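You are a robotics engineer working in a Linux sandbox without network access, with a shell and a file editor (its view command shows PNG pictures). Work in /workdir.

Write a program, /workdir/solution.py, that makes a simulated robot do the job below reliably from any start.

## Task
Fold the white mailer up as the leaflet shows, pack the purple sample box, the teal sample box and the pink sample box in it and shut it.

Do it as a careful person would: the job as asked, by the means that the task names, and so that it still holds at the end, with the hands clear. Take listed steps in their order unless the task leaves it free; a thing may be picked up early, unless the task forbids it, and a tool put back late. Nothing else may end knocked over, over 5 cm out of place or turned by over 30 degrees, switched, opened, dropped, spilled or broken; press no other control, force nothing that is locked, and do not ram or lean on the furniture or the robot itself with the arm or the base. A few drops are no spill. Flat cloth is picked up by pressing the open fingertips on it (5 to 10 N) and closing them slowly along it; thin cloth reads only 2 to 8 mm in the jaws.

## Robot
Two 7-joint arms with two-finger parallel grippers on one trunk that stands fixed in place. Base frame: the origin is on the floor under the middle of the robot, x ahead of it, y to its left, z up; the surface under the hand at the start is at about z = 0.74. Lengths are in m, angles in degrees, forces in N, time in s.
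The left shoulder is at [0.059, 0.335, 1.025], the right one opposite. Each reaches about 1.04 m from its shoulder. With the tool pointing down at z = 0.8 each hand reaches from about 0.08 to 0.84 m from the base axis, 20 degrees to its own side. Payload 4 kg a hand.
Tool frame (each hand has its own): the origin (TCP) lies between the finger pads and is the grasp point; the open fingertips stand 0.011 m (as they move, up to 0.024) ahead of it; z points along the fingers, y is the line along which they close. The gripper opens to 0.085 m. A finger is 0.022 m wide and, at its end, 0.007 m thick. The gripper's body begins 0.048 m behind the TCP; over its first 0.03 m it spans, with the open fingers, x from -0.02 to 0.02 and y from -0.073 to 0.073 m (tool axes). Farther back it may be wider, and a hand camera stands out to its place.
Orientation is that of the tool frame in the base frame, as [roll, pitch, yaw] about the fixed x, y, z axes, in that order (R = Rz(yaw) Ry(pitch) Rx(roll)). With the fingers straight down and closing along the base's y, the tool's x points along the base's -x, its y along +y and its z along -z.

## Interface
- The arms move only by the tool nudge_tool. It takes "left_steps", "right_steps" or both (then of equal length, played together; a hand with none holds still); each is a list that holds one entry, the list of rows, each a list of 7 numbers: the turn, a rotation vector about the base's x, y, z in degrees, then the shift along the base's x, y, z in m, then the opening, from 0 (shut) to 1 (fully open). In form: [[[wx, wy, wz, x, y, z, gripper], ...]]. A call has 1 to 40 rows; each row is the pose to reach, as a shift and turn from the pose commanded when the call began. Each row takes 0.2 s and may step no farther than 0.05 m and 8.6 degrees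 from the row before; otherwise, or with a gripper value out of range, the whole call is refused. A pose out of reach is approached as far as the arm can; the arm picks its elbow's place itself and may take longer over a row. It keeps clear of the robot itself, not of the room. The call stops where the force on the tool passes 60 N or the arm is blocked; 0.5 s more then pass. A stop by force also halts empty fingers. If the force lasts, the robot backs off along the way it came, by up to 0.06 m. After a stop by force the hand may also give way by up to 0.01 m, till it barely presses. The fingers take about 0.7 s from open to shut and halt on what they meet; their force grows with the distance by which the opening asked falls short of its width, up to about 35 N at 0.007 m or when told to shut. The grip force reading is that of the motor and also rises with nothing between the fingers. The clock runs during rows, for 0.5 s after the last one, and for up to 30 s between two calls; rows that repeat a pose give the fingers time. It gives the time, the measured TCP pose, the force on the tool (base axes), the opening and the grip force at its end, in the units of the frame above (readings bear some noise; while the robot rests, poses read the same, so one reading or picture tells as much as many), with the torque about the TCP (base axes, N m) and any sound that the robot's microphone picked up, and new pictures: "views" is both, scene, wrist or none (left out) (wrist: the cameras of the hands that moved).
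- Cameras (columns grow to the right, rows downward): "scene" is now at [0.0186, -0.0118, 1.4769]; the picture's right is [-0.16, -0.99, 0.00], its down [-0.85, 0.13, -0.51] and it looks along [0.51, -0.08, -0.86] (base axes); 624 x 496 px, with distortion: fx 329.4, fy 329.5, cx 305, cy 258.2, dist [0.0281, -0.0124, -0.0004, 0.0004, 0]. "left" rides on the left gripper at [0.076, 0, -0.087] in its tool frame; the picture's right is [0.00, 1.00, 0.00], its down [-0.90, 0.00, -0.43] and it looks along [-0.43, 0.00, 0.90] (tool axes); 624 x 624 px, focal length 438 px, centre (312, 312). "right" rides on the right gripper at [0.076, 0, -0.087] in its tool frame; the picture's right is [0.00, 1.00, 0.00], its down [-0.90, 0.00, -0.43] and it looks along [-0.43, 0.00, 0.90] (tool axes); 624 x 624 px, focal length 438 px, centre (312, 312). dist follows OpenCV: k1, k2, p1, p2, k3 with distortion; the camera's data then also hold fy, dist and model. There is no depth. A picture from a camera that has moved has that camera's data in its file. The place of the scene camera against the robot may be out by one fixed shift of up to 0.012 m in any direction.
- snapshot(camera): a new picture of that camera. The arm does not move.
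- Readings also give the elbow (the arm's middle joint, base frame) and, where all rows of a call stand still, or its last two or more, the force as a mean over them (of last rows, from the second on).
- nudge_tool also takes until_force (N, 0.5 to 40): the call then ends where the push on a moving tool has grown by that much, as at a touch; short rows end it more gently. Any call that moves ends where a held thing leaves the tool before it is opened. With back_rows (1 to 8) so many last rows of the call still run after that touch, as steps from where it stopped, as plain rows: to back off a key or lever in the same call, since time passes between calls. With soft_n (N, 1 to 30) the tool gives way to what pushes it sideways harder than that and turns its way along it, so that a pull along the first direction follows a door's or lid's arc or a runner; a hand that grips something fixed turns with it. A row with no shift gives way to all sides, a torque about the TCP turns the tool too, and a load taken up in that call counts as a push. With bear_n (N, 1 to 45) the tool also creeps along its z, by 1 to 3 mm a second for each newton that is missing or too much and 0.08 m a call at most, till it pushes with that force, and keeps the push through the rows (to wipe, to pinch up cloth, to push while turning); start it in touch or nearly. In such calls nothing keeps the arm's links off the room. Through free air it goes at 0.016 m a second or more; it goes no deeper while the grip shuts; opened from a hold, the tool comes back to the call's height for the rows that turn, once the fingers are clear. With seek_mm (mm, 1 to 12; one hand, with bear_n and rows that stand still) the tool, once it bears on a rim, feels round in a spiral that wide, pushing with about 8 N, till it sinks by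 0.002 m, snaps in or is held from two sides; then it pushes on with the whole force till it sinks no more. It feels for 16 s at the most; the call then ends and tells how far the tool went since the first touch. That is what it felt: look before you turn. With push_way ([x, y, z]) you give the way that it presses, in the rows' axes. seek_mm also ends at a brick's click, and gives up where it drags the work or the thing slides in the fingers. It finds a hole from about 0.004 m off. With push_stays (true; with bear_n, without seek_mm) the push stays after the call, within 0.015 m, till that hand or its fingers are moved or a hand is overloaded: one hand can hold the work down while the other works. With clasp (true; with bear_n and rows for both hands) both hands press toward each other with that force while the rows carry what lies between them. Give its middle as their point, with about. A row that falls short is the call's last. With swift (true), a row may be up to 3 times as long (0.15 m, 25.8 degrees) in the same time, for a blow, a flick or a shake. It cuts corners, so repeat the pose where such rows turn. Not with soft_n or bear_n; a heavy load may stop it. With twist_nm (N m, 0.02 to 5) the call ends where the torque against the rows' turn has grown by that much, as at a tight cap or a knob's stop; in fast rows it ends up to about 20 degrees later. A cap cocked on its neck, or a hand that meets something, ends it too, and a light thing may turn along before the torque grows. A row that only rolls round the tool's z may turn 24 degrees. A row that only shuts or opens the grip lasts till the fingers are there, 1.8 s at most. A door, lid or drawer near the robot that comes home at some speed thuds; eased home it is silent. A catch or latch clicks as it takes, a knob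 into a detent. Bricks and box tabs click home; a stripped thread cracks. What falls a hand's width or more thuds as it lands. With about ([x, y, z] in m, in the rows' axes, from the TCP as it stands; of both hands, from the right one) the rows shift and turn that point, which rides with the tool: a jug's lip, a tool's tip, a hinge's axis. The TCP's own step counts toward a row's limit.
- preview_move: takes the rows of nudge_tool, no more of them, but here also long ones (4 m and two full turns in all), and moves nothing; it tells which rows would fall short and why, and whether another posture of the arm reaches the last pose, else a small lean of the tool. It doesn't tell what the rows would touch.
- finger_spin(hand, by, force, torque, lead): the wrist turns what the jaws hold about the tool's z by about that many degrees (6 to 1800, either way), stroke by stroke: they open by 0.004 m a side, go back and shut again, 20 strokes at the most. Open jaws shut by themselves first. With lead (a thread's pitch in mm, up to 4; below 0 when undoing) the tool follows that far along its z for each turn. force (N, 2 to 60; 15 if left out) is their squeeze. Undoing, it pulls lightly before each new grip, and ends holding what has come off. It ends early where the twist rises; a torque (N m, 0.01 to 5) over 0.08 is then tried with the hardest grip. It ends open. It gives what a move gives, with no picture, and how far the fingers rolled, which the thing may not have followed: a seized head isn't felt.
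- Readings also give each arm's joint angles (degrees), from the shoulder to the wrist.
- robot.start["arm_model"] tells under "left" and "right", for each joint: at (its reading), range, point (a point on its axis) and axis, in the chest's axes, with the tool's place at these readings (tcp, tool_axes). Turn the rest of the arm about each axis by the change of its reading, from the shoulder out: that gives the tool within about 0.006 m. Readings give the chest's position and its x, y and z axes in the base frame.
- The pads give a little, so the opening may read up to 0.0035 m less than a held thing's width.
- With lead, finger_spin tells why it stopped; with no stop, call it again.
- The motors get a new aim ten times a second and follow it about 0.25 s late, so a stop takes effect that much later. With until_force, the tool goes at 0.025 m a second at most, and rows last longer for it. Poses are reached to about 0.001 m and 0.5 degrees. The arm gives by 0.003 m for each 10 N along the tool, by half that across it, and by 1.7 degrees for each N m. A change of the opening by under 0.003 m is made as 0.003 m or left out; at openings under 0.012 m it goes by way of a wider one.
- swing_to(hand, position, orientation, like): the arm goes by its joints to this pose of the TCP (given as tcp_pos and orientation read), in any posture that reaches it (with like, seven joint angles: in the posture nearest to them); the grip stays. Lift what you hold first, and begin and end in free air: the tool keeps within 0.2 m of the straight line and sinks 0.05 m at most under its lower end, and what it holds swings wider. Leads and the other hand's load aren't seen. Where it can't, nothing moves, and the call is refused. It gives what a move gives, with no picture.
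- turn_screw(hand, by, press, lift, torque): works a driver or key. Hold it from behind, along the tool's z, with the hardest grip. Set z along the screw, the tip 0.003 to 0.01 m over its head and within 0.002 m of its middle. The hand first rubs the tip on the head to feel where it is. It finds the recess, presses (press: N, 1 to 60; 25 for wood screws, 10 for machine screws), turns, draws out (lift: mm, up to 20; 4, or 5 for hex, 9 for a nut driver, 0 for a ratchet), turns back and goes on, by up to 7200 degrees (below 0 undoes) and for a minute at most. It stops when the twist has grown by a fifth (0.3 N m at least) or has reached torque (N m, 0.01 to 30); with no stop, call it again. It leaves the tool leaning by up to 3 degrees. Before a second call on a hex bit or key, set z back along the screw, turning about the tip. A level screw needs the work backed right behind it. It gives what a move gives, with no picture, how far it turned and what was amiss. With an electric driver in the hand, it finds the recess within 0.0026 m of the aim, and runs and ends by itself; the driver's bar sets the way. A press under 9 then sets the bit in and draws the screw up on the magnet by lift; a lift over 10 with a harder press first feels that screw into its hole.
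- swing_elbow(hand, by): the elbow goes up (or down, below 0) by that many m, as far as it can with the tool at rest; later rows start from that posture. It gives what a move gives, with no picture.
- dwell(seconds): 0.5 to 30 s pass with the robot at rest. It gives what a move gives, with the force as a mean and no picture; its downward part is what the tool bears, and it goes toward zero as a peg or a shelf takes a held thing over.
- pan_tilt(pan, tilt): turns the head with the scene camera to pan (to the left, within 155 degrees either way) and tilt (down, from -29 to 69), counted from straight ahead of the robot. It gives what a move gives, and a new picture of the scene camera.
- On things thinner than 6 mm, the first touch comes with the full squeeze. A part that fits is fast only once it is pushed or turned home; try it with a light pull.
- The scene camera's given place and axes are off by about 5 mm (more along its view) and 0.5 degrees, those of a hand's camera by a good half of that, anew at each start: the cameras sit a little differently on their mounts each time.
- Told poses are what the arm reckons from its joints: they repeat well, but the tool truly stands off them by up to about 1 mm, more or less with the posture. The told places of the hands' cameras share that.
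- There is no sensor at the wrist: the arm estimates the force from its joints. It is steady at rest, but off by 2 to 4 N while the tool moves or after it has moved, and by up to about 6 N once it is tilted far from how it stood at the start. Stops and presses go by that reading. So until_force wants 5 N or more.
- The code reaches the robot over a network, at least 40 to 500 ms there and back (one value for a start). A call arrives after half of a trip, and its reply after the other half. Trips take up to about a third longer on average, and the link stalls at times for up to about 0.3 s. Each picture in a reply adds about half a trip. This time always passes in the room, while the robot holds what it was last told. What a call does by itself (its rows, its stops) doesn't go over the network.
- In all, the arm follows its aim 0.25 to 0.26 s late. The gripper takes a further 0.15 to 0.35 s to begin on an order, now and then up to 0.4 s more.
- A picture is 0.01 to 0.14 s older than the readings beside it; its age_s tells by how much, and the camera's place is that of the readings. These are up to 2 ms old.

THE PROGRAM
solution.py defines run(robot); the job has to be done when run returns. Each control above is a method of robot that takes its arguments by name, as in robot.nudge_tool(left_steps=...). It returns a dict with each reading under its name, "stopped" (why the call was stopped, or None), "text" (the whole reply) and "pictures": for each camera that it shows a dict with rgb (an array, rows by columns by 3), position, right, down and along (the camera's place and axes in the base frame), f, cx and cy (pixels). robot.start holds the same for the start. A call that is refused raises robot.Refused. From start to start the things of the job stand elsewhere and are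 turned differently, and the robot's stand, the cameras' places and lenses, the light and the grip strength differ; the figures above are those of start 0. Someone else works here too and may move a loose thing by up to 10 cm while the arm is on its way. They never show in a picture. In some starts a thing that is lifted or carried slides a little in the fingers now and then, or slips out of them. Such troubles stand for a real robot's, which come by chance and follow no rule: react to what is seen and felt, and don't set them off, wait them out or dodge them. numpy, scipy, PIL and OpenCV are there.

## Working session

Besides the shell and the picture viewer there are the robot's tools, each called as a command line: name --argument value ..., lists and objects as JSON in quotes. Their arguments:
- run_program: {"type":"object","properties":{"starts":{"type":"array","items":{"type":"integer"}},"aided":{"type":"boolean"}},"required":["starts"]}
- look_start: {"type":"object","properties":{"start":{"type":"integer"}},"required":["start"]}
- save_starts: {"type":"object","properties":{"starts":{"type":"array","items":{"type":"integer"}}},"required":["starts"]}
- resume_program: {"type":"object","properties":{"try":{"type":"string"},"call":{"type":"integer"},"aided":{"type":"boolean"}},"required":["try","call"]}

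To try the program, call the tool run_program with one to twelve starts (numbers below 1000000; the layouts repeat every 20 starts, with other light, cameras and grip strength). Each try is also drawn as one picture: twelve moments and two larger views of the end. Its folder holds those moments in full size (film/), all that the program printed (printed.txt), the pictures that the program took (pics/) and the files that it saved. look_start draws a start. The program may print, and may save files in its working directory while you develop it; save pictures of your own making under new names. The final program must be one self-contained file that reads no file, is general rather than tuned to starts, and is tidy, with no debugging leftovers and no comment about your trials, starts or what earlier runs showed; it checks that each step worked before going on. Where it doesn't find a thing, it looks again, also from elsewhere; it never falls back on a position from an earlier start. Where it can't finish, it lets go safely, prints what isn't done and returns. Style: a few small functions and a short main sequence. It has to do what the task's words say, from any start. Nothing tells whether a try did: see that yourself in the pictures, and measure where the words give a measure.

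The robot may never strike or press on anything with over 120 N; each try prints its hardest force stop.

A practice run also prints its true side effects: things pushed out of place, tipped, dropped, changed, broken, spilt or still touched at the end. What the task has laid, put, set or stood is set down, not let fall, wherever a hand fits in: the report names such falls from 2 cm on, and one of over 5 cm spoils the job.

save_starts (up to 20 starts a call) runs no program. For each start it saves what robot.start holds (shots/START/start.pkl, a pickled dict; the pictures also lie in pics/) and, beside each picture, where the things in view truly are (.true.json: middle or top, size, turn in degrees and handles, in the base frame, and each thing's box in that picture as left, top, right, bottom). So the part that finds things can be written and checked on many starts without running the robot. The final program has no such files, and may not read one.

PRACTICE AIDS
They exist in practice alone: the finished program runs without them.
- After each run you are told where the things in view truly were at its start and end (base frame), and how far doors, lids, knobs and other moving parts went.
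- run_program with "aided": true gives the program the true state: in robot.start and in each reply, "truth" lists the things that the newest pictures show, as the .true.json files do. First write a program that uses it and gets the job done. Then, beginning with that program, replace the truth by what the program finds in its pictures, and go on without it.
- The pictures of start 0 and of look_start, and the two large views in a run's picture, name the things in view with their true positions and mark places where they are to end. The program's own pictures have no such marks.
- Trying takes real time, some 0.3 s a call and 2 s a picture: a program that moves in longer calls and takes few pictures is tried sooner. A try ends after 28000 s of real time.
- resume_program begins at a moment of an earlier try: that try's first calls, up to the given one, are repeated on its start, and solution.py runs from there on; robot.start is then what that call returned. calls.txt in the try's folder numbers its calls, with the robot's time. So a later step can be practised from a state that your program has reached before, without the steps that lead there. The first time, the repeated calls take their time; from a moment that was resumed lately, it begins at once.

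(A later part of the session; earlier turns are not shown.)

run_program --starts '[57,58,46,48,44,47]'

```text
start 57: the program ran to its end; ended at 1567 s after 587 calls; force stops 0; side effects: none; picture: runs/078_start57/film.png
truly, at the start (base frame, m): white mailer middle [0.375, 0.071, 0.741], turned -85.0 degrees; purple sample box middle [0.481, 0.344, 0.748], turned -105.0 degrees; white mailer inside top [0.379, 0.071, 0.743], turned -85.0 degrees; teal sample box middle [0.569, 0.324, 0.748], turned 118.0 degrees; pink sample box middle [0.605, -0.079, 0.748], turned -148.0 degrees; white mailer right back ear middle [0.471, -0.031, 0.741], turned to 0.0 degrees (shut 90.0, open 0.0); white mailer right outer wall middle [0.386, -0.049, 0.741], turned to -0.0 degrees (shut 90.0, open 0.0); white mailer right wall top middle [0.389, -0.083, 0.741], turned to 0.0 degrees (shut 90.0, open 0.0); white mailer right lid wing middle [0.558, -0.013, 0.741], turned to 0.0 degrees (shut 90.0, open 0.0); white mailer right inner wall middle [0.392, -0.118, 0.741], turned to 0.0 degrees (shut 90.0, open 0.0); white mailer back wall middle [0.463, 0.079, 0.741], turned to -0.0 degrees (shut 90.0, open 0.0); white mailer lid middle [0.549, 0.087, 0.741], turned to -0.0 degrees (shut 90.0, open 0.0); white mailer right front ear middle [0.299, -0.047, 0.741], turned to -0.0 degrees (shut 90.0, open 0.0); white mailer front wall middle [0.288, 0.063, 0.741], turned to 0.0 degrees (shut 90.0, open 0.0); white mailer left inner wall middle [0.357, 0.259, 0.741], turned to 0.0 degrees (shut 90.0, open 0.0); white mailer left lid wing middle [0.54, 0.187, 0.741], turned to 0.0 degrees (shut 90.0, open 0.0)
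truly, at the end (base frame, m): white mailer right wall top middle [0.393, -0.007, 0.804], turned to 92.5 degrees (shut 90.0, open 0.0); white mailer left wall top middle [0.373, 0.162, 0.804], turned to 92.8 degrees (shut 90.0, open 0.0); white mailer right lid wing middle [0.394, 0.004, 0.78], turned to 97.7 degrees (shut 90.0, open 0.0); white mailer left lid wing middle [0.376, 0.15, 0.78], turned to 99.6 degrees (shut 90.0, open 0.0); white mailer right outer wall middle [0.394, -0.011, 0.773], turned to 89.6 degrees (shut 90.0, open 0.0); white mailer left outer wall middle [0.373, 0.165, 0.773], turned to 89.6 degrees (shut 90.0, open 0.0); white mailer right inner wall middle [0.393, -0.004, 0.773], turned to 86.9 degrees (shut 90.0, open 0.0); white mailer left inner wall middle [0.373, 0.158, 0.773], turned to 86.6 degrees (shut 90.0, open 0.0); white mailer lid middle [0.384, 0.077, 0.803], turned to 91.5 degrees (shut 90.0, open 0.0); white mailer tuck flap middle [0.33, 0.071, 0.773], turned to 88.0 degrees (shut 90.0, open 0.0); white mailer front wall middle [0.327, 0.07, 0.773], turned to 89.5 degrees (shut 90.0, open 0.0); white mailer back wall middle [0.439, 0.084, 0.773], turned to 90.2 degrees (shut 90.0, open 0.0); teal box middle [0.49, -0.37, 0.758], turned -90.0 degrees
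truly, parts that move: white mailer right back ear turns from 90 (shut) to 0 (open) degrees: 0 at the start, -1.9 to 142.5 on the way, 89.5 at the end; white mailer right outer wall turns from 90 (shut) to 0 (open) degrees: -0 at the start, -0.1 to 90.5 on the way, 89.6 at the end; white mailer right wall top turns from 90 (shut) to 0 (open) degrees: 0 at the start, -0.6 to 98.9 on the way, 92.5 at the end; white mailer right lid wing turns from 90 (shut) to 0 (open) degrees: 0 at the start, -1.4 to 167.6 on the way, 97.7 at the end; white mailer right inner wall turns from 90 (shut) to 0 (open) degrees: 0 at the start, 0 to 105.6 on the way, 86.9 at the end; white mailer back wall turns from 90 (shut) to 0 (open) degrees: -0 at the start, -0 to 92.4 on the way, 90.2 at the end; white mailer lid turns from 90 (shut) to 0 (open) degrees: -0 at the start, -6 to 91.5 on the way, 91.5 at the end; white mailer right front ear turns from 90 (shut) to 0 (open) degrees: -0 at the start, -35.1 to 153.3 on the way, 89.5 at the end
The mailer is folded, packed and shut.

start 58: the program ran to its end; ended at 451 s after 142 calls; force stops 0; side effects: none; picture: runs/078_start58/film.png
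truly, at the start (base frame, m): white mailer middle [0.312, 0.056, 0.741], turned -94.0 degrees; purple sample box middle [0.479, 0.264, 0.748], turned 115.0 degrees; white mailer inside top [0.316, 0.056, 0.743], turned -94.0 degrees; teal sample box middle [0.616, 0.3, 0.748], turned -155.0 degrees; pink sample box middle [0.539, -0.146, 0.748], turned -22.0 degrees; white mailer right lid wing middle [0.479, -0.057, 0.741], turned to 0.0 degrees (shut 90.0, open 0.0); pinch roller middle [0.58, 0.48, 0.751], turned -90.0 degrees; white mailer left lid wing middle [0.493, 0.143, 0.741], turned to 0.0 degrees (shut 90.0, open 0.0); white mailer left back ear middle [0.406, 0.16, 0.741], turned to 0.0 degrees (shut 90.0, open 0.0); white mailer left inner wall middle [0.325, 0.245, 0.741], turned to 0.0 degrees (shut 90.0, open 0.0); roller bush middle [0.5, 0.52, 0.745], turned -90.0 degrees; white mailer tuck flap middle [0.568, 0.038, 0.741], turned to -0.0 degrees (shut 90.0, open 0.0); white mailer right back ear middle [0.39, -0.06, 0.741], turned to 0.0 degrees (shut 90.0, open 0.0); white mailer lid middle [0.486, 0.043, 0.741], turned to -0.0 degrees (shut 90.0, open 0.0); white mailer left wall top middle [0.323, 0.211, 0.741], turned to 0.0 degrees (shut 90.0, open 0.0); post cap middle [0.655, 0.465, 0.748], turned 90.0 degrees
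truly, at the end (base frame, m): white mailer middle [0.308, 0.061, 0.742], turned -94.0 degrees; purple sample box middle [0.479, 0.264, 0.748], turned 115.0 degrees; white mailer inside top [0.312, 0.06, 0.743], turned -94.0 degrees; teal sample box middle [0.616, 0.3, 0.748], turned -155.0 degrees; pink sample box middle [0.539, -0.146, 0.748], turned -22.0 degrees; white mailer right inner wall middle [0.296, -0.128, 0.742], turned to -0.0 degrees (shut 90.0, open 0.0); white mailer left inner wall middle [0.32, 0.249, 0.742], turned to -0.0 degrees (shut 90.0, open 0.0); white mailer right wall top middle [0.299, -0.094, 0.742], turned to -0.0 degrees (shut 90.0, open 0.0); white mailer left wall top middle [0.318, 0.215, 0.742], turned to -0.0 degrees (shut 90.0, open 0.0); white mailer right outer wall middle [0.301, -0.059, 0.742], turned to 0.1 degrees (shut 90.0, open 0.0); white mailer left outer wall middle [0.316, 0.181, 0.742], turned to 0.0 degrees (shut 90.0, open 0.0); white mailer right front ear middle [0.215, -0.044, 0.742], turned to -0.0 degrees (shut 90.0, open 0.0); white mailer left front ear middle [0.229, 0.176, 0.742], turned to 0.0 degrees (shut 90.0, open 0.0); white mailer right back ear middle [0.388, -0.054, 0.742], turned to 0.1 degrees (shut 90.0, open 0.0); white mailer left back ear middle [0.402, 0.165, 0.742], turned to 0.2 degrees (shut 90.0, open 0.0); white mailer left lid wing middle [0.489, 0.15, 0.742], turned to 0.2 degrees (shut 90.0, open 0.0)
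truly, parts that move: white mailer right lid wing turns from 90 (shut) to 0 (open) degrees: 0 at the start, 0 to 0.2 on the way, 0.2 at the end; white mailer left lid wing turns from 90 (shut) to 0 (open) degrees: 0 at the start, 0 to 0.2 on the way, 0.2 at the end; white mailer left back ear turns from 90 (shut) to 0 (open) degrees: 0 at the start, 0 to 0.2 on the way, 0.2 at the end; white mailer left inner wall turns from 90 (shut) to 0 (open) degrees: 0 at the start, 0 to 0 on the way, -0 at the end; white mailer tuck flap turns from 90 (shut) to 0 (open) degrees: -0 at the start, -0 to -0 on the way, -0 at the end; white mailer right back ear turns from 90 (shut) to 0 (open) degrees: 0 at the start, 0 to 0.1 on the way, 0.1 at the end; white mailer lid turns from 90 (shut) to 0 (open) degrees: -0 at the start, -0 to 0.1 on the way, 0.1 at the end; white mailer left wall top turns from 90 (shut) to 0 (open) degrees: 0 at the start, 0 to 0 on the way, -0 at the end
Not done, the mailer is not shut (packed: nothing): raise front did not work

start 46: the program ran to its end; ended at 1579 s after 592 calls; force stops 0; side effects: none; picture: runs/078_start46/film.png
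truly, at the start (base frame, m): white mailer middle [0.336, -0.092, 0.741], turned -73.0 degrees; purple sample box middle [0.507, 0.203, 0.748], turned 55.0 degrees; white mailer inside top [0.34, -0.09, 0.743], turned -73.0 degrees; teal sample box middle [0.652, 0.09, 0.748], turned 107.0 degrees; pink sample box middle [0.547, -0.231, 0.748], turned 115.0 degrees; white mailer left lid wing middle [0.475, 0.055, 0.741], turned to 0.0 degrees (shut 90.0, open 0.0); white mailer right back ear middle [0.451, -0.172, 0.741], turned to 0.0 degrees (shut 90.0, open 0.0); white mailer left back ear middle [0.387, 0.039, 0.741], turned to 0.0 degrees (shut 90.0, open 0.0); white mailer right inner wall middle [0.391, -0.273, 0.741], turned to 0.0 degrees (shut 90.0, open 0.0); white mailer right wall top middle [0.381, -0.24, 0.741], turned to 0.0 degrees (shut 90.0, open 0.0); white mailer tuck flap middle [0.582, -0.017, 0.741], turned to -0.0 degrees (shut 90.0, open 0.0); white mailer right outer wall middle [0.371, -0.207, 0.741], turned to -0.0 degrees (shut 90.0, open 0.0); white mailer right lid wing middle [0.533, -0.137, 0.741], turned to 0.0 degrees (shut 90.0, open 0.0); white mailer lid middle [0.503, -0.041, 0.741], turned to -0.0 degrees (shut 90.0, open 0.0); white mailer left inner wall middle [0.281, 0.089, 0.741], turned to 0.0 degrees (shut 90.0, open 0.0); white mailer back wall middle [0.421, -0.066, 0.741], turned to -0.0 degrees (shut 90.0, open 0.0)
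truly, at the end (base frame, m): white mailer left wall top middle [0.319, -0.011, 0.804], turned to 92.5 degrees (shut 90.0, open 0.0); white mailer right wall top middle [0.366, -0.175, 0.804], turned to 93.0 degrees (shut 90.0, open 0.0); white mailer left lid wing middle [0.323, -0.021, 0.779], turned to 96.1 degrees (shut 90.0, open 0.0); white mailer right lid wing middle [0.364, -0.163, 0.78], turned to 100.0 degrees (shut 90.0, open 0.0); white mailer left outer wall middle [0.318, -0.008, 0.773], turned to 89.6 degrees (shut 90.0, open 0.0); white mailer right outer wall middle [0.367, -0.178, 0.773], turned to 89.6 degrees (shut 90.0, open 0.0); white mailer left inner wall middle [0.32, -0.015, 0.773], turned to 86.9 degrees (shut 90.0, open 0.0); white mailer right inner wall middle [0.365, -0.171, 0.773], turned to 86.3 degrees (shut 90.0, open 0.0); white mailer lid middle [0.343, -0.093, 0.803], turned to 91.5 degrees (shut 90.0, open 0.0); white mailer front wall middle [0.288, -0.108, 0.773], turned to 89.6 degrees (shut 90.0, open 0.0); white mailer tuck flap middle [0.291, -0.108, 0.772], turned to 88.1 degrees (shut 90.0, open 0.0); white mailer back wall middle [0.396, -0.077, 0.773], turned to 90.6 degrees (shut 90.0, open 0.0); teal box middle [0.49, -0.52, 0.758], turned -90.0 degrees
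truly, parts that move: white mailer left lid wing turns from 90 (shut) to 0 (open) degrees: 0 at the start, 0 to 166.6 on the way, 96.1 at the end; white mailer right back ear turns from 90 (shut) to 0 (open) degrees: 0 at the start, -2.1 to 142.8 on the way, 89.5 at the end; white mailer left back ear turns from 90 (shut) to 0 (open) degrees: 0 at the start, -1.3 to 141.2 on the way, 89.5 at the end; white mailer right inner wall turns from 90 (shut) to 0 (open) degrees: 0 at the start, 0 to 110.8 on the way, 86.3 at the end; white mailer right wall top turns from 90 (shut) to 0 (open) degrees: 0 at the start, -0.6 to 98.6 on the way, 93 at the end; white mailer tuck flap turns from 90 (shut) to 0 (open) degrees: -0 at the start, -1.9 to 105.1 on the way, 88.1 at the end; white mailer right outer wall turns from 90 (shut) to 0 (open) degrees: -0 at the start, -0.1 to 90.4 on the way, 89.6 at the end; white mailer right lid wing turns from 90 (shut) to 0 (open) degrees: 0 at the start, -1.4 to 172 on the way, 100 at the end
The mailer is folded, packed and shut.

start 48: the program ran to its end; ended at 1586 s after 642 calls; force stops 0; side effects: none; picture: runs/078_start48/film.png
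truly, at the start (base frame, m): white mailer middle [0.331, -0.073, 0.741], turned -77.0 degrees; purple sample box middle [0.411, 0.185, 0.748], turned 121.0 degrees; white mailer inside top [0.335, -0.072, 0.743], turned -77.0 degrees; teal sample box middle [0.583, 0.136, 0.748], turned -116.0 degrees; pink sample box middle [0.627, -0.176, 0.748], turned -85.0 degrees; white mailer right lid wing middle [0.524, -0.131, 0.741], turned to 0.0 degrees (shut 90.0, open 0.0); white mailer right back ear middle [0.44, -0.161, 0.741], turned to 0.0 degrees (shut 90.0, open 0.0); white mailer right wall top middle [0.366, -0.224, 0.741], turned to 0.0 degrees (shut 90.0, open 0.0); white mailer lid middle [0.501, -0.034, 0.741], turned to -0.0 degrees (shut 90.0, open 0.0); white mailer right outer wall middle [0.358, -0.19, 0.741], turned to -0.0 degrees (shut 90.0, open 0.0); white mailer right inner wall middle [0.374, -0.258, 0.741], turned to 0.0 degrees (shut 90.0, open 0.0); white mailer back wall middle [0.417, -0.053, 0.741], turned to -0.0 degrees (shut 90.0, open 0.0); white mailer tuck flap middle [0.581, -0.015, 0.741], turned to -0.0 degrees (shut 90.0, open 0.0); white mailer left lid wing middle [0.478, 0.064, 0.741], turned to 0.0 degrees (shut 90.0, open 0.0); white mailer left back ear middle [0.39, 0.053, 0.741], turned to 0.0 degrees (shut 90.0, open 0.0); white mailer left inner wall middle [0.288, 0.111, 0.741], turned to 0.0 degrees (shut 90.0, open 0.0)
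truly, at the end (base frame, m): white mailer middle [0.339, -0.078, 0.741], turned -78.0 degrees; white mailer right wall top middle [0.357, -0.161, 0.804], turned to 93.6 degrees (shut 90.0, open 0.0); white mailer left wall top middle [0.322, 0.006, 0.804], turned to 92.4 degrees (shut 90.0, open 0.0); white mailer right lid wing middle [0.355, -0.149, 0.779], turned to 98.8 degrees (shut 90.0, open 0.0); white mailer left lid wing middle [0.325, -0.004, 0.779], turned to 95.5 degrees (shut 90.0, open 0.0); white mailer right outer wall middle [0.357, -0.164, 0.773], turned to 89.6 degrees (shut 90.0, open 0.0); white mailer left outer wall middle [0.321, 0.009, 0.773], turned to 89.6 degrees (shut 90.0, open 0.0); white mailer right inner wall middle [0.356, -0.157, 0.773], turned to 85.7 degrees (shut 90.0, open 0.0); white mailer left inner wall middle [0.323, 0.002, 0.773], turned to 86.9 degrees (shut 90.0, open 0.0); white mailer lid middle [0.34, -0.077, 0.802], turned to 91.5 degrees (shut 90.0, open 0.0); white mailer front wall middle [0.284, -0.089, 0.773], turned to 89.6 degrees (shut 90.0, open 0.0); white mailer tuck flap middle [0.287, -0.089, 0.772], turned to 88.1 degrees (shut 90.0, open 0.0); white mailer back wall middle [0.394, -0.066, 0.773], turned to 90.7 degrees (shut 90.0, open 0.0); teal box middle [0.49, -0.47, 0.758], turned -90.0 degrees
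truly, parts that move: white mailer right lid wing turns from 90 (shut) to 0 (open) degrees: 0 at the start, -1.4 to 170.2 on the way, 98.8 at the end; white mailer right back ear turns from 90 (shut) to 0 (open) degrees: 0 at the start, -1.9 to 139.7 on the way, 89.5 at the end; white mailer right wall top turns from 90 (shut) to 0 (open) degrees: 0 at the start, -0.6 to 98.3 on the way, 93.6 at the end; white mailer lid turns from 90 (shut) to 0 (open) degrees: -0 at the start, -6 to 91.5 on the way, 91.5 at the end; white mailer right outer wall turns from 90 (shut) to 0 (open) degrees: -0 at the start, -0.1 to 90.5 on the way, 89.6 at the end; white mailer right inner wall turns from 90 (shut) to 0 (open) degrees: 0 at the start, 0 to 104.9 on the way, 85.7 at the end; white mailer back wall turns from 90 (shut) to 0 (open) degrees: -0 at the start, -0 to 92.4 on the way, 90.7 at the end; white mailer tuck flap turns from 90 (shut) to 0 (open) degrees: -0 at the start, -1.9 to 106.7 on the way, 88.1 at the end
pack teal was cut short: it is not between the fingers
pack teal was cut short: it has moved
The mailer is folded, packed and shut.

start 44: the program ran to its end; ended at 1646 s after 617 calls; force stops 0; side effects: none; picture: runs/078_start44/film.png
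truly, at the start (base frame, m): white mailer middle [0.35, -0.037, 0.741], turned -66.0 degrees; purple sample box middle [0.459, 0.244, 0.748], turned 129.0 degrees; white mailer inside top [0.354, -0.036, 0.743], turned -66.0 degrees; teal sample box middle [0.58, 0.247, 0.748], turned 158.0 degrees; pink sample box middle [0.597, -0.22, 0.748], turned 104.0 degrees; white mailer right inner wall middle [0.427, -0.21, 0.741], turned to 0.0 degrees (shut 90.0, open 0.0); white mailer right back ear middle [0.474, -0.103, 0.741], turned to 0.0 degrees (shut 90.0, open 0.0); white mailer right wall top middle [0.413, -0.179, 0.741], turned to 0.0 degrees (shut 90.0, open 0.0); white mailer left lid wing middle [0.469, 0.125, 0.741], turned to 0.0 degrees (shut 90.0, open 0.0); white mailer right outer wall middle [0.399, -0.147, 0.741], turned to -0.0 degrees (shut 90.0, open 0.0); white mailer right lid wing middle [0.55, -0.058, 0.741], turned to 0.0 degrees (shut 90.0, open 0.0); white mailer left back ear middle [0.385, 0.098, 0.741], turned to 0.0 degrees (shut 90.0, open 0.0); white mailer tuck flap middle [0.585, 0.067, 0.741], turned to -0.0 degrees (shut 90.0, open 0.0); white mailer lid middle [0.509, 0.033, 0.741], turned to -0.0 degrees (shut 90.0, open 0.0); white mailer right front ear middle [0.315, -0.173, 0.741], turned to -0.0 degrees (shut 90.0, open 0.0); white mailer back wall middle [0.43, -0.002, 0.741], turned to -0.0 degrees (shut 90.0, open 0.0)
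truly, at the end (base frame, m): white mailer right wall top middle [0.385, -0.12, 0.804], turned to 92.7 degrees (shut 90.0, open 0.0); white mailer left wall top middle [0.323, 0.039, 0.804], turned to 92.7 degrees (shut 90.0, open 0.0); white mailer right lid wing middle [0.382, -0.108, 0.78], turned to 100.1 degrees (shut 90.0, open 0.0); white mailer left lid wing middle [0.328, 0.029, 0.779], turned to 96.7 degrees (shut 90.0, open 0.0); white mailer right outer wall middle [0.386, -0.123, 0.773], turned to 89.6 degrees (shut 90.0, open 0.0); white mailer left outer wall middle [0.322, 0.042, 0.773], turned to 89.6 degrees (shut 90.0, open 0.0); white mailer right inner wall middle [0.384, -0.116, 0.773], turned to 86.6 degrees (shut 90.0, open 0.0); white mailer left inner wall middle [0.324, 0.035, 0.773], turned to 86.6 degrees (shut 90.0, open 0.0); white mailer lid middle [0.355, -0.04, 0.802], turned to 91.5 degrees (shut 90.0, open 0.0); white mailer front wall middle [0.301, -0.061, 0.773], turned to 89.6 degrees (shut 90.0, open 0.0); white mailer tuck flap middle [0.304, -0.06, 0.772], turned to 88.1 degrees (shut 90.0, open 0.0); white mailer back wall middle [0.406, -0.02, 0.773], turned to 90.6 degrees (shut 90.0, open 0.0)
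truly, parts that move: white mailer right inner wall turns from 90 (shut) to 0 (open) degrees: 0 at the start, 0 to 107.7 on the way, 86.6 at the end; white mailer right back ear turns from 90 (shut) to 0 (open) degrees: 0 at the start, -2 to 141.2 on the way, 89.5 at the end; white mailer right wall top turns from 90 (shut) to 0 (open) degrees: 0 at the start, -0.6 to 98.5 on the way, 92.7 at the end; white mailer left lid wing turns from 90 (shut) to 0 (open) degrees: 0 at the start, 0 to 166.8 on the way, 96.7 at the end; white mailer right outer wall turns from 90 (shut) to 0 (open) degrees: -0 at the start, -0.1 to 90.4 on the way, 89.6 at the end; white mailer right lid wing turns from 90 (shut) to 0 (open) degrees: 0 at the start, -1.4 to 171.9 on the way, 100.1 at the end; white mailer left back ear turns from 90 (shut) to 0 (open) degrees: 0 at the start, -1.3 to 139.9 on the way, 89.5 at the end; white mailer tuck flap turns from 90 (shut) to 0 (open) degrees: -0 at the start, -1.6 to 105.9 on the way, 88.1 at the end
pack teal was cut short: it has moved
The mailer is folded, packed and shut.

start 47: the program ran to its end; ended at 1723 s after 659 calls; force stops 0; side effects: none; picture: runs/078_start47/film.png
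truly, at the start (base frame, m): white mailer middle [0.333, 0.095, 0.741], turned -98.0 degrees; purple sample box middle [0.532, 0.258, 0.748], turned -173.0 degrees; white mailer inside top [0.337, 0.095, 0.743], turned -98.0 degrees; teal sample box middle [0.523, 0.412, 0.748], turned -178.0 degrees; pink sample box middle [0.436, -0.136, 0.748], turned 8.0 degrees; white mailer right lid wing middle [0.491, -0.029, 0.741], turned to 0.0 degrees (shut 90.0, open 0.0); white mailer right back ear middle [0.402, -0.026, 0.741], turned to 0.0 degrees (shut 90.0, open 0.0); pinch roller middle [0.58, 0.58, 0.751], turned -90.0 degrees; roller bush middle [0.5, 0.62, 0.745], turned -90.0 degrees; white mailer lid middle [0.505, 0.07, 0.741], turned to -0.0 degrees (shut 90.0, open 0.0); white mailer right outer wall middle [0.315, -0.023, 0.741], turned to -0.0 degrees (shut 90.0, open 0.0); white mailer right wall top middle [0.31, -0.058, 0.741], turned to 0.0 degrees (shut 90.0, open 0.0); white mailer back wall middle [0.42, 0.082, 0.741], turned to -0.0 degrees (shut 90.0, open 0.0); post cap middle [0.655, 0.565, 0.748], turned 90.0 degrees; drive roller middle [0.58, 0.665, 0.751], turned -90.0 degrees; white mailer right inner wall middle [0.305, -0.092, 0.741], turned to 0.0 degrees (shut 90.0, open 0.0)
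truly, at the end (base frame, m): white mailer right wall top middle [0.37, 0.01, 0.805], turned to 82.0 degrees (shut 90.0, open 0.0); white mailer left wall top middle [0.353, 0.179, 0.804], turned to 92.8 degrees (shut 90.0, open 0.0); white mailer right lid wing middle [0.37, 0.021, 0.779], turned to 97.0 degrees (shut 90.0, open 0.0); white mailer left lid wing middle [0.355, 0.168, 0.78], turned to 98.7 degrees (shut 90.0, open 0.0); white mailer left outer wall middle [0.352, 0.183, 0.773], turned to 89.6 degrees (shut 90.0, open 0.0); white mailer right outer wall middle [0.37, 0.006, 0.773], turned to 89.6 degrees (shut 90.0, open 0.0); white mailer right inner wall middle [0.369, 0.013, 0.774], turned to 97.3 degrees (shut 90.0, open 0.0); white mailer left inner wall middle [0.353, 0.175, 0.773], turned to 86.6 degrees (shut 90.0, open 0.0); white mailer lid middle [0.362, 0.095, 0.803], turned to 91.5 degrees (shut 90.0, open 0.0); white mailer front wall middle [0.305, 0.089, 0.773], turned to 89.6 degrees (shut 90.0, open 0.0); white mailer tuck flap middle [0.308, 0.089, 0.773], turned to 88.0 degrees (shut 90.0, open 0.0); white mailer back wall middle [0.417, 0.1, 0.773], turned to 90.5 degrees (shut 90.0, open 0.0)
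truly, parts that move: white mailer right lid wing turns from 90 (shut) to 0 (open) degrees: 0 at the start, -1.4 to 167.1 on the way, 97 at the end; white mailer right back ear turns from 90 (shut) to 0 (open) degrees: 0 at the start, -1.3 to 141.1 on the way, 89.5 at the end; white mailer lid turns from 90 (shut) to 0 (open) degrees: -0 at the start, -5.9 to 91.5 on the way, 91.5 at the end; white mailer right outer wall turns from 90 (shut) to 0 (open) degrees: -0 at the start, -0.1 to 90.7 on the way, 89.6 at the end; white mailer right wall top turns from 90 (shut) to 0 (open) degrees: 0 at the start, -0.5 to 97.9 on the way, 82 at the end; white mailer back wall turns from 90 (shut) to 0 (open) degrees: -0 at the start, -0 to 92.4 on the way, 90.5 at the end; white mailer right inner wall turns from 90 (shut) to 0 (open) degrees: 0 at the start, 0 to 109.4 on the way, 97.3 at the end; white mailer left inner wall turns from 90 (shut) to 0 (open) degrees: 0 at the start, 0 to 108.1 on the way, 86.6 at the end
The mailer is folded, packed and shut.
```

```bash
cd /workdir; dev/dg 078; wc -l dev/*.py; cat runs/078_start58/printed.txt | head -80
```

```text
078_start44 qmin0.72 click@277; click@338; pack teal was cut short: it has moved; RETRY pack_teal-1@423 (was pu); The mailer is folded, packed and shut.
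078_start46 qmin0.72 click@274; click@341; The mailer is folded, packed and shut.
078_start47 qmin0.73 slide roll_side1@290 10mm 5d; ! 305  right hand the arm would meet the other arm; short by 0.004 m and 3.0 degrees); ! 315  right hand the arm would meet the other arm; short by 0.008 m and 0.0 degrees); RETRY roll_side1@290 (was RFE=72 RT=57 RI=48); slide roll_side1@328 11mm 6d; click@344; RETRY roll_side1@328 (was RFE=87 RT=64); slide roll_side1@359 23mm 12d; click@407; ! 499  left hand the arm would meet the robot's body; short by 0.016 m and 6.0 degrees); The mailer is folded, packed and shut.
078_start48 qmin0.73 click@272; click@335; pack teal was cut short: it is not between the fingers; pack teal was cut short: it has moved; RETRY pack_teal-1@423 (was pu); RETRY pack_teal-1@448 (was pu); The mailer is folded, packed and shut.
078_start57 qmin0.73 click@277; click@337; The mailer is folded, packed and shut.
078_start58 qmin0.92 ! 42  right hand the arm would meet the robot's body; short by 0.004 m and 0.0 degrees); ! 63  right hand the arm would meet the robot's body; short by 0.004 m and 0.0 degrees); RETRY raise_front1@54 (was ); ! 84  right hand the arm would meet the robot's body; short by 0.004 m and 0.0 degrees); RETRY raise_front1@75 (was ); ! 105  right hand the arm would meet the robot's body; short by 0.005 m and 0.0 degrees); RETRY raise_front1@96 (was ); ! 126  right hand the arm would meet the robot's body; short by 0.004 m and 0.0 degrees); RETRY raise_front1@117 (was ); Not done, the mailer is not shut (packed: nothing): raise front did not work
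   135 dev/a_model.py
   167 dev/b_rig.py
   373 dev/c_steps.py
    59 dev/chk.py
   220 dev/d_close.py
    56 dev/dry.py
    24 dev/e.py
    11 dev/e1.py
    19 dev/e2.py
    19 dev/e3.py
    15 dev/e4.py
    19 dev/e5.py
    16 dev/e6.py
     3 dev/e7.py
     6 dev/ed.py
  1180 dev/final.py
    20 dev/kin.py
    20 dev/layouts.py
   134 dev/lib.py
    22 dev/ops.py
    37 dev/outline.py
    17 dev/recs.py
    33 dev/samp.py
     1 dev/state.py
    12 dev/t1.py
    15 dev/trace.py
   216 dev/v_sight.py
    47 dev/vis.py
    69 dev/w_samples.py
    97 dev/x_dev.py
  3062 total
Not done, the mailer is not shut (packed: nothing): raise front did not work
```

```bash
cd /workdir; cat dev/a_model.py dev/b_rig.py
```

```text
"""Fold a roll-end mailer, pack three sample boxes in it and shut it.

Lengths are in mm and angles in degrees. Moves are planned in the mailer's frame: the origin lies on the
table under the middle of its floor, x points to the right, y to the lid and z up.
"""
from contextlib import suppress
from itertools import takewhile
from typing import NamedTuple

import cv2
import numpy as np
from scipy.ndimage import gaussian_filter1d, map_coordinates
from scipy.optimize import least_squares
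from scipy.spatial.distance import cdist
from scipy.spatial.transform import Rotation

X, Y, Z = np.eye(3)
TABLE = 740.0
CARD = 3.0
HANDS = {1: 'right', -1: 'left'}


class Failed(Exception):
    """A step could not be done."""


def vec(*values):
    return np.array(values, float)


def rot(axis, degrees):
    return Rotation.from_rotvec(np.asarray(axis, float) * degrees, degrees=True).as_matrix()


def rotvec(matrix):
    return Rotation.from_matrix(matrix).as_rotvec(degrees=True)


def rect(x0, x1, y0, y1):
    return [(x0, y0), (x1, y0), (x1, y1), (x0, y1)]


# ---------------------------------------------------------------- the card

def cut_panels():
    """Each panel of the blank: its parent, a point of its crease, the way it extends and its outline."""
    ear = [(85, 59), (133, 59), (137.7, 63), (137.7, 102.2), (112, 116.2), (85, 118.2)]
    wing = [(77, 122.3), (90, 124.8), (102, 132), (118, 148.6), (131.3, 169.3), (131.3, 204.3), (77, 223.8)]
    flap = [(72.8, 229.2), (72.8, 267), (69.3, 277.5), (62.5, 284), (52, 286.9)]
    panels = {
        'floor': (None, None, None, rect(-88.2, 88.2, -56.5, 56.5)),
        'front': ('floor', (0, -56.5), (0, -1), rect(-85, 85, -119.7, -56.5)),
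        'back': ('floor', (0, 56.5), (0, 1), rect(-85, 85, 56.5, 119.6)),
        'lid': ('back', (0, 119.6), (0, 1), rect(-77, 77, 119.6, 229.2)),
        'tuck': ('lid', (0, 229.2), (0, 1), flap + [(-x, y) for x, y in flap[::-1]]),
    }
    for sign, side in HANDS.items():
        for name, parent, crease, outline in (
                ('front ear', 'front', 85, [(x, -y) for x, y in ear]),
                ('back ear', 'back', 85, ear),
                ('outer', 'floor', 88.2, rect(88.2, 151.3, -58.2, 58.2)),
                ('top', side + ' outer', 151.3, rect(151.3, 158.2, -54, 54)),
                ('inner', side + ' top', 158.2, [(158.2, -54), (219.8, -51), (219.8, 51), (158.2, 54)]),
                ('wing', 'lid', 77, wing)):
            panels[f'{side} {name}'] = (parent, (sign * crease, 0), (sign, 0), [(sign * x, y) for x, y in outline])
    return panels


PANELS = cut_panels()


def placed(panel, bends):
    """Turn and shift that take a panel from the flat blank to its place with the creases at these bends."""
    parent, crease, way, _ = PANELS[panel]
    if parent is None:
        return np.eye(3), np.zeros(3)
    turn, shift = placed(parent, bends)
    own = rot(np.cross([*way, 0], Z), bends.get(panel, 0))
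    pivot = vec(*crease, CARD / 2)
    return turn @ own, shift + turn @ (pivot - own @ pivot)


def spot_on(panel, bends, x, y, z=0):
    turn, shift = placed(panel, bends)
    return turn @ vec(x, y, z) + shift


def within(outline, points):
    """How far points lie inside a convex outline (below 0: outside)."""
    corners = np.array(outline, float)
    normals = (np.roll(corners, -1, 0) - corners) @ [[0, 1], [-1, 0]]
    normals /= np.linalg.norm(normals, axis=1)[:, None]
    normals *= np.sign(np.sum((corners.mean(0) - corners) * normals, 1))[:, None]
    return (points[..., :2] @ normals.T - np.sum(corners * normals, 1)).min(-1)


# ---------------------------------------------------------------- the hand

def tool(camera, lean=0, toward=0):
    """Fingers down, with the hand's camera at one azimuth and its body leaning toward another."""
    return rot(rot(Z, toward) @ Y, lean) @ rot(Z, camera) @ rot(X, 180)


def leaning(camera, x, y):
    return tool(camera, np.hypot(x, y), np.degrees(np.arctan2(y, x)))


def blend(at, keys):
    """A hand turn between keys of (value, camera azimuth, lean along x, lean along y)."""
    values, *columns = np.array(keys, float).T
    return leaning(*(np.interp(at, values, column) for column in columns))


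def tip_ahead(gap):
    """How far the fingertips stand ahead of the TCP at this opening."""
    return np.sqrt(57.1 ** 2 - (gap / 2 - 4.9) ** 2) - 32.6


def finger_points(gap=0):
    """Points on the fingers, in tool axes from the middle between the fingertips."""
    return np.array([(x, side * y, -up) for up in range(0, 48, 2) for x in (-11, 0, 11) for side in (1, -1)
                     for y in (gap / 2, gap / 2 + (7 if up < 7 else 8.7 + 0.475 * up))])


def against(panel, bends, spot, hand, gap=0):
    """Where the fingertips are when they touch the outside of a panel, over a spot of the flat blank."""
    turn, shift = placed(panel, bends)
    points = finger_points(gap) @ hand.T @ turn + [*spot, 0]
    return turn @ vec(*spot, -points[within(PANELS[panel][3], points) > 0, 2].max()) + shift


def resting(hand, gap=0):
    """Height of the middle between the fingertips when their lowest corner is at height 0."""
    return -(finger_points(gap) @ hand.T)[:, 2].min()


# ---------------------------------------------------------------- the arms

WORK, HOLD = 1, -1
AHEAD = vec(450, 0, -90)  # x, y and yaw of a frame in the middle of the table before the robot
WRIST, WRIST_SPAN = 333, (256, 722)


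class Arm:
    """Kinematics of one arm, from the model that the robot gives."""

    def __init__(self, model, chest):
        self.zero = np.array(model['at'])
        self.limits = np.array(model['range'])
        self.points = (np.array(model['point']) + chest) * 1000
        self.axes = np.array(model['axis'])
        self.tcp = (np.array(model['tcp']) + chest) * 1000
        self.hand = np.array(model['tool_axes']).T

    def forward(self, joints):
        turn, shift, points, axes = np.eye(3), np.zeros(3), [], []
        for point, axis, own in zip(self.points, self.axes, rot(self.axes, (joints - self.zero)[:, None])):
            points.append(turn @ point + shift)
            axes.append(turn @ axis)
            turn, shift = turn @ own, shift + turn @ (point - own @ point)
        return turn @ self.tcp + shift, turn @ self.hand, np.array(points), np.array(axes)

    def eased(self, tip, hand):
        """The hand, tilted about its fingertips no more than it takes to bring the wrist within reach."""
        for _ in range(40):
            out = tip - WRIST * hand[:, 2] - self.points[1]
            span = np.linalg.norm(out)
            excess = span - np.clip(span, *WRIST_SPAN)
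            if abs(excess) < 0.5:
                break
            hand = rot(np.cross(hand[:, 2], out / span), np.clip(np.degrees(excess / WRIST), -2, 2)) @ hand
        return hand

    def inverse(self, place, hand, swivel):
        """Joint angles with the elbow up and swung outward by swivel."""
        joints, free = vec(0, 30, -swivel, 85, 15, 70, 0), [0, 1, 3, 4, 5, 6]
        for _ in range(60):
            tcp, turn, points, axes = self.forward(joints)
            error = np.r_[(place - tcp) / 300, np.radians(rotvec(hand @ turn.T))]
            slope = np.vstack([np.cross(axes, tcp - points).T / 300, axes.T])[:, free]
            step = np.degrees(np.linalg.solve(slope.T @ slope + 1e-3 * np.eye(6), slope.T @ error))
            joints[free] += step / max(1, abs(step).max() / 15)
            if abs(step).max() < 0.05:
                break
        return (joints + 180) % 360 - 180


class Rig:
    """Moves the fingertips in the mailer's frame.

    With side = -1 that frame is mirrored and the hands swap, so that each step is written for the right side
    alone: the hand on that side is WORK and the other one is HOLD.
    """

    def __init__(self, robot):
        self.robot, self.reply, self.side = robot, robot.start, 1
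        self.pose, self.bends, self.clicks, self.packed, self.shut = AHEAD, dict.fromkeys(PANELS, 0), 0, set(), False
        self.mounts = {camera: np.zeros(8) for camera in ('scene', *HANDS.values())}
        self.arms = {name: Arm(robot.start['arm_model'][name], robot.start['chest position']) for name in HANDS.values()}
        self.aim = {name: self.reading(name) for name in HANDS.values()}
        self.gap = {name: min(85, self.reply[name + '_finger_gap'] * 1000) for name in HANDS.values()}

    def name(self, role):
        return HANDS[role * self.side]

    def real(self, panel):
        """The true name of a panel of the mirrored mailer."""
        first, _, rest = panel.partition(' ')
        return f'{self.name(WORK if first == "right" else HOLD)} {rest}' if rest else panel

    def bend(self, panel):
        return self.bends[self.real(panel)]

    def opening(self, role):
        return self.reply[self.name(role) + '_finger_gap'] * 1000

    def reading(self, name):
        return (np.array(self.reply[name + '_tcp_pos']) * 1000,
                Rotation.from_euler('xyz', self.reply[name + '_orientation'], degrees=True).as_matrix())

    def frame(self):
        return rot(Z, self.pose[2]) * [self.side, 1, 1], vec(*self.pose[:2], TABLE)

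    def to_base(self, role, tip, hand, gap):
        turn, origin = self.frame()
        tip = origin + turn @ tip
        hand = self.arms[self.name(role)].eased(tip, turn @ hand * [1, self.side, 1])
        return tip - hand[:, 2] * tip_ahead(gap), hand

    def from_base(self, place, hand, gap):
        turn, origin = self.frame()
        return turn.T @ (place + hand[:, 2] * tip_ahead(gap) - origin), turn.T @ hand * [1, self.side, 1]

    def at(self, role):
        """The fingertips' place, the hand's turn and the opening that were last asked for."""
        name = self.name(role)
        return (*self.from_base(*self.aim[name], self.gap[name]), self.gap[name])

    def tip(self, role):
        name = self.name(role)
        return self.from_base(*self.reading(name), self.gap[name])[0]

    def force(self, role):
        return self.frame()[0].T @ self.reply[self.name(role) + '_wrist_force']

    def rows(self, role, points, step):
        """Cut a path into rows. A point is a place, or a tuple of place, hand turn and perhaps opening."""
        rows, last = [self.aim[self.name(role)]], self.at(role)
        for point in points:
            point = point if isinstance(point, tuple) else (point,)
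            point = (np.array(point[0], float), *point[1:], *last[len(point):])
            shift, turn, opening = point[0] - last[0], rotvec(point[1] @ last[1].T), point[2] - last[2]
            count = int(max(np.linalg.norm(shift) / step, np.linalg.norm(turn) / 8, abs(opening) / 25) * 0.999) + 1
            for share in np.arange(1, count + 1) / count:
                gap = last[2] + share * opening
                place, hand = self.to_base(role, last[0] + share * shift, rot(turn, share) @ last[1], gap)
                back, unturn = rows[-1][0] - place, rotvec(rows[-1][1] @ hand.T)
                parts = int(max(np.linalg.norm(back) / 49, np.linalg.norm(unturn) / 8.4)) + 1
                rows += [(place + back * left, rot(unturn, left) @ hand, gap) for left in np.arange(parts)[::-1] / parts]
            last = point
        return rows[1:]

    def go(self, role, points, step=40):
        """Move a hand along a path, by at most step a row."""
        name, rows = self.name(role), self.rows(role, points, step)
        while rows:
            place, hand = self.aim[name]
            batch = list(takewhile(lambda row: np.linalg.norm(rotvec(row[1] @ hand.T)) < 165, rows[:40]))
            steps = [np.r_[rotvec(row[1] @ hand.T), (row[0] - place) / 1000, row[2] / 85].tolist() for row in batch]
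            *self.aim[name], self.gap[name] = batch[-1]
            other = self.at(-role)
            self.note(self.robot.nudge_tool(**{name + '_steps': [steps]}))
            why, rows = self.reply['stopped'], rows[len(batch):]
            if why and 'left the tool' not in why:
                raise Failed(why)
            if why:
                rows = batch[np.argmin([np.linalg.norm(row[0] - self.aim[name][0]) for row in batch]):] + rows
                if np.linalg.norm(other[0] - self.at(-role)[0]) > 1:
                    self.go(-role, [other])
            rows = self.rows(role, [(*self.from_base(*row), row[2]) for row in rows], 49)

    def swing(self, role, tip, hand):
        """Take a hand to a pose in free air by its joints."""
        name = self.name(role)
        place, hand = self.to_base(role, vec(*tip), hand, self.gap[name])
        self.note(self.robot.swing_to(
            hand=name, position=(place / 1000).tolist(), like=self.arms[name].inverse(place, hand, 25).tolist(),
            orientation=Rotation.from_matrix(hand).as_euler('xyz', degrees=True).tolist()))
        self.aim[name] = self.reading(name)

    def wait(self, seconds):
        self.note(self.robot.dwell(seconds=seconds))

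    def picture(self, camera):
        data = self.robot.snapshot(camera=camera)['pictures'][camera]
        return Picture(data, self.mounts[camera], self.gap.get(camera, 0) > 80)

    def note(self, reply):
        self.reply = reply
        if 'now the measured one' in reply['text']:
            self.aim = {name: self.reading(name) for name in self.aim}
        self.clicks += reply['text'].count('click')
```

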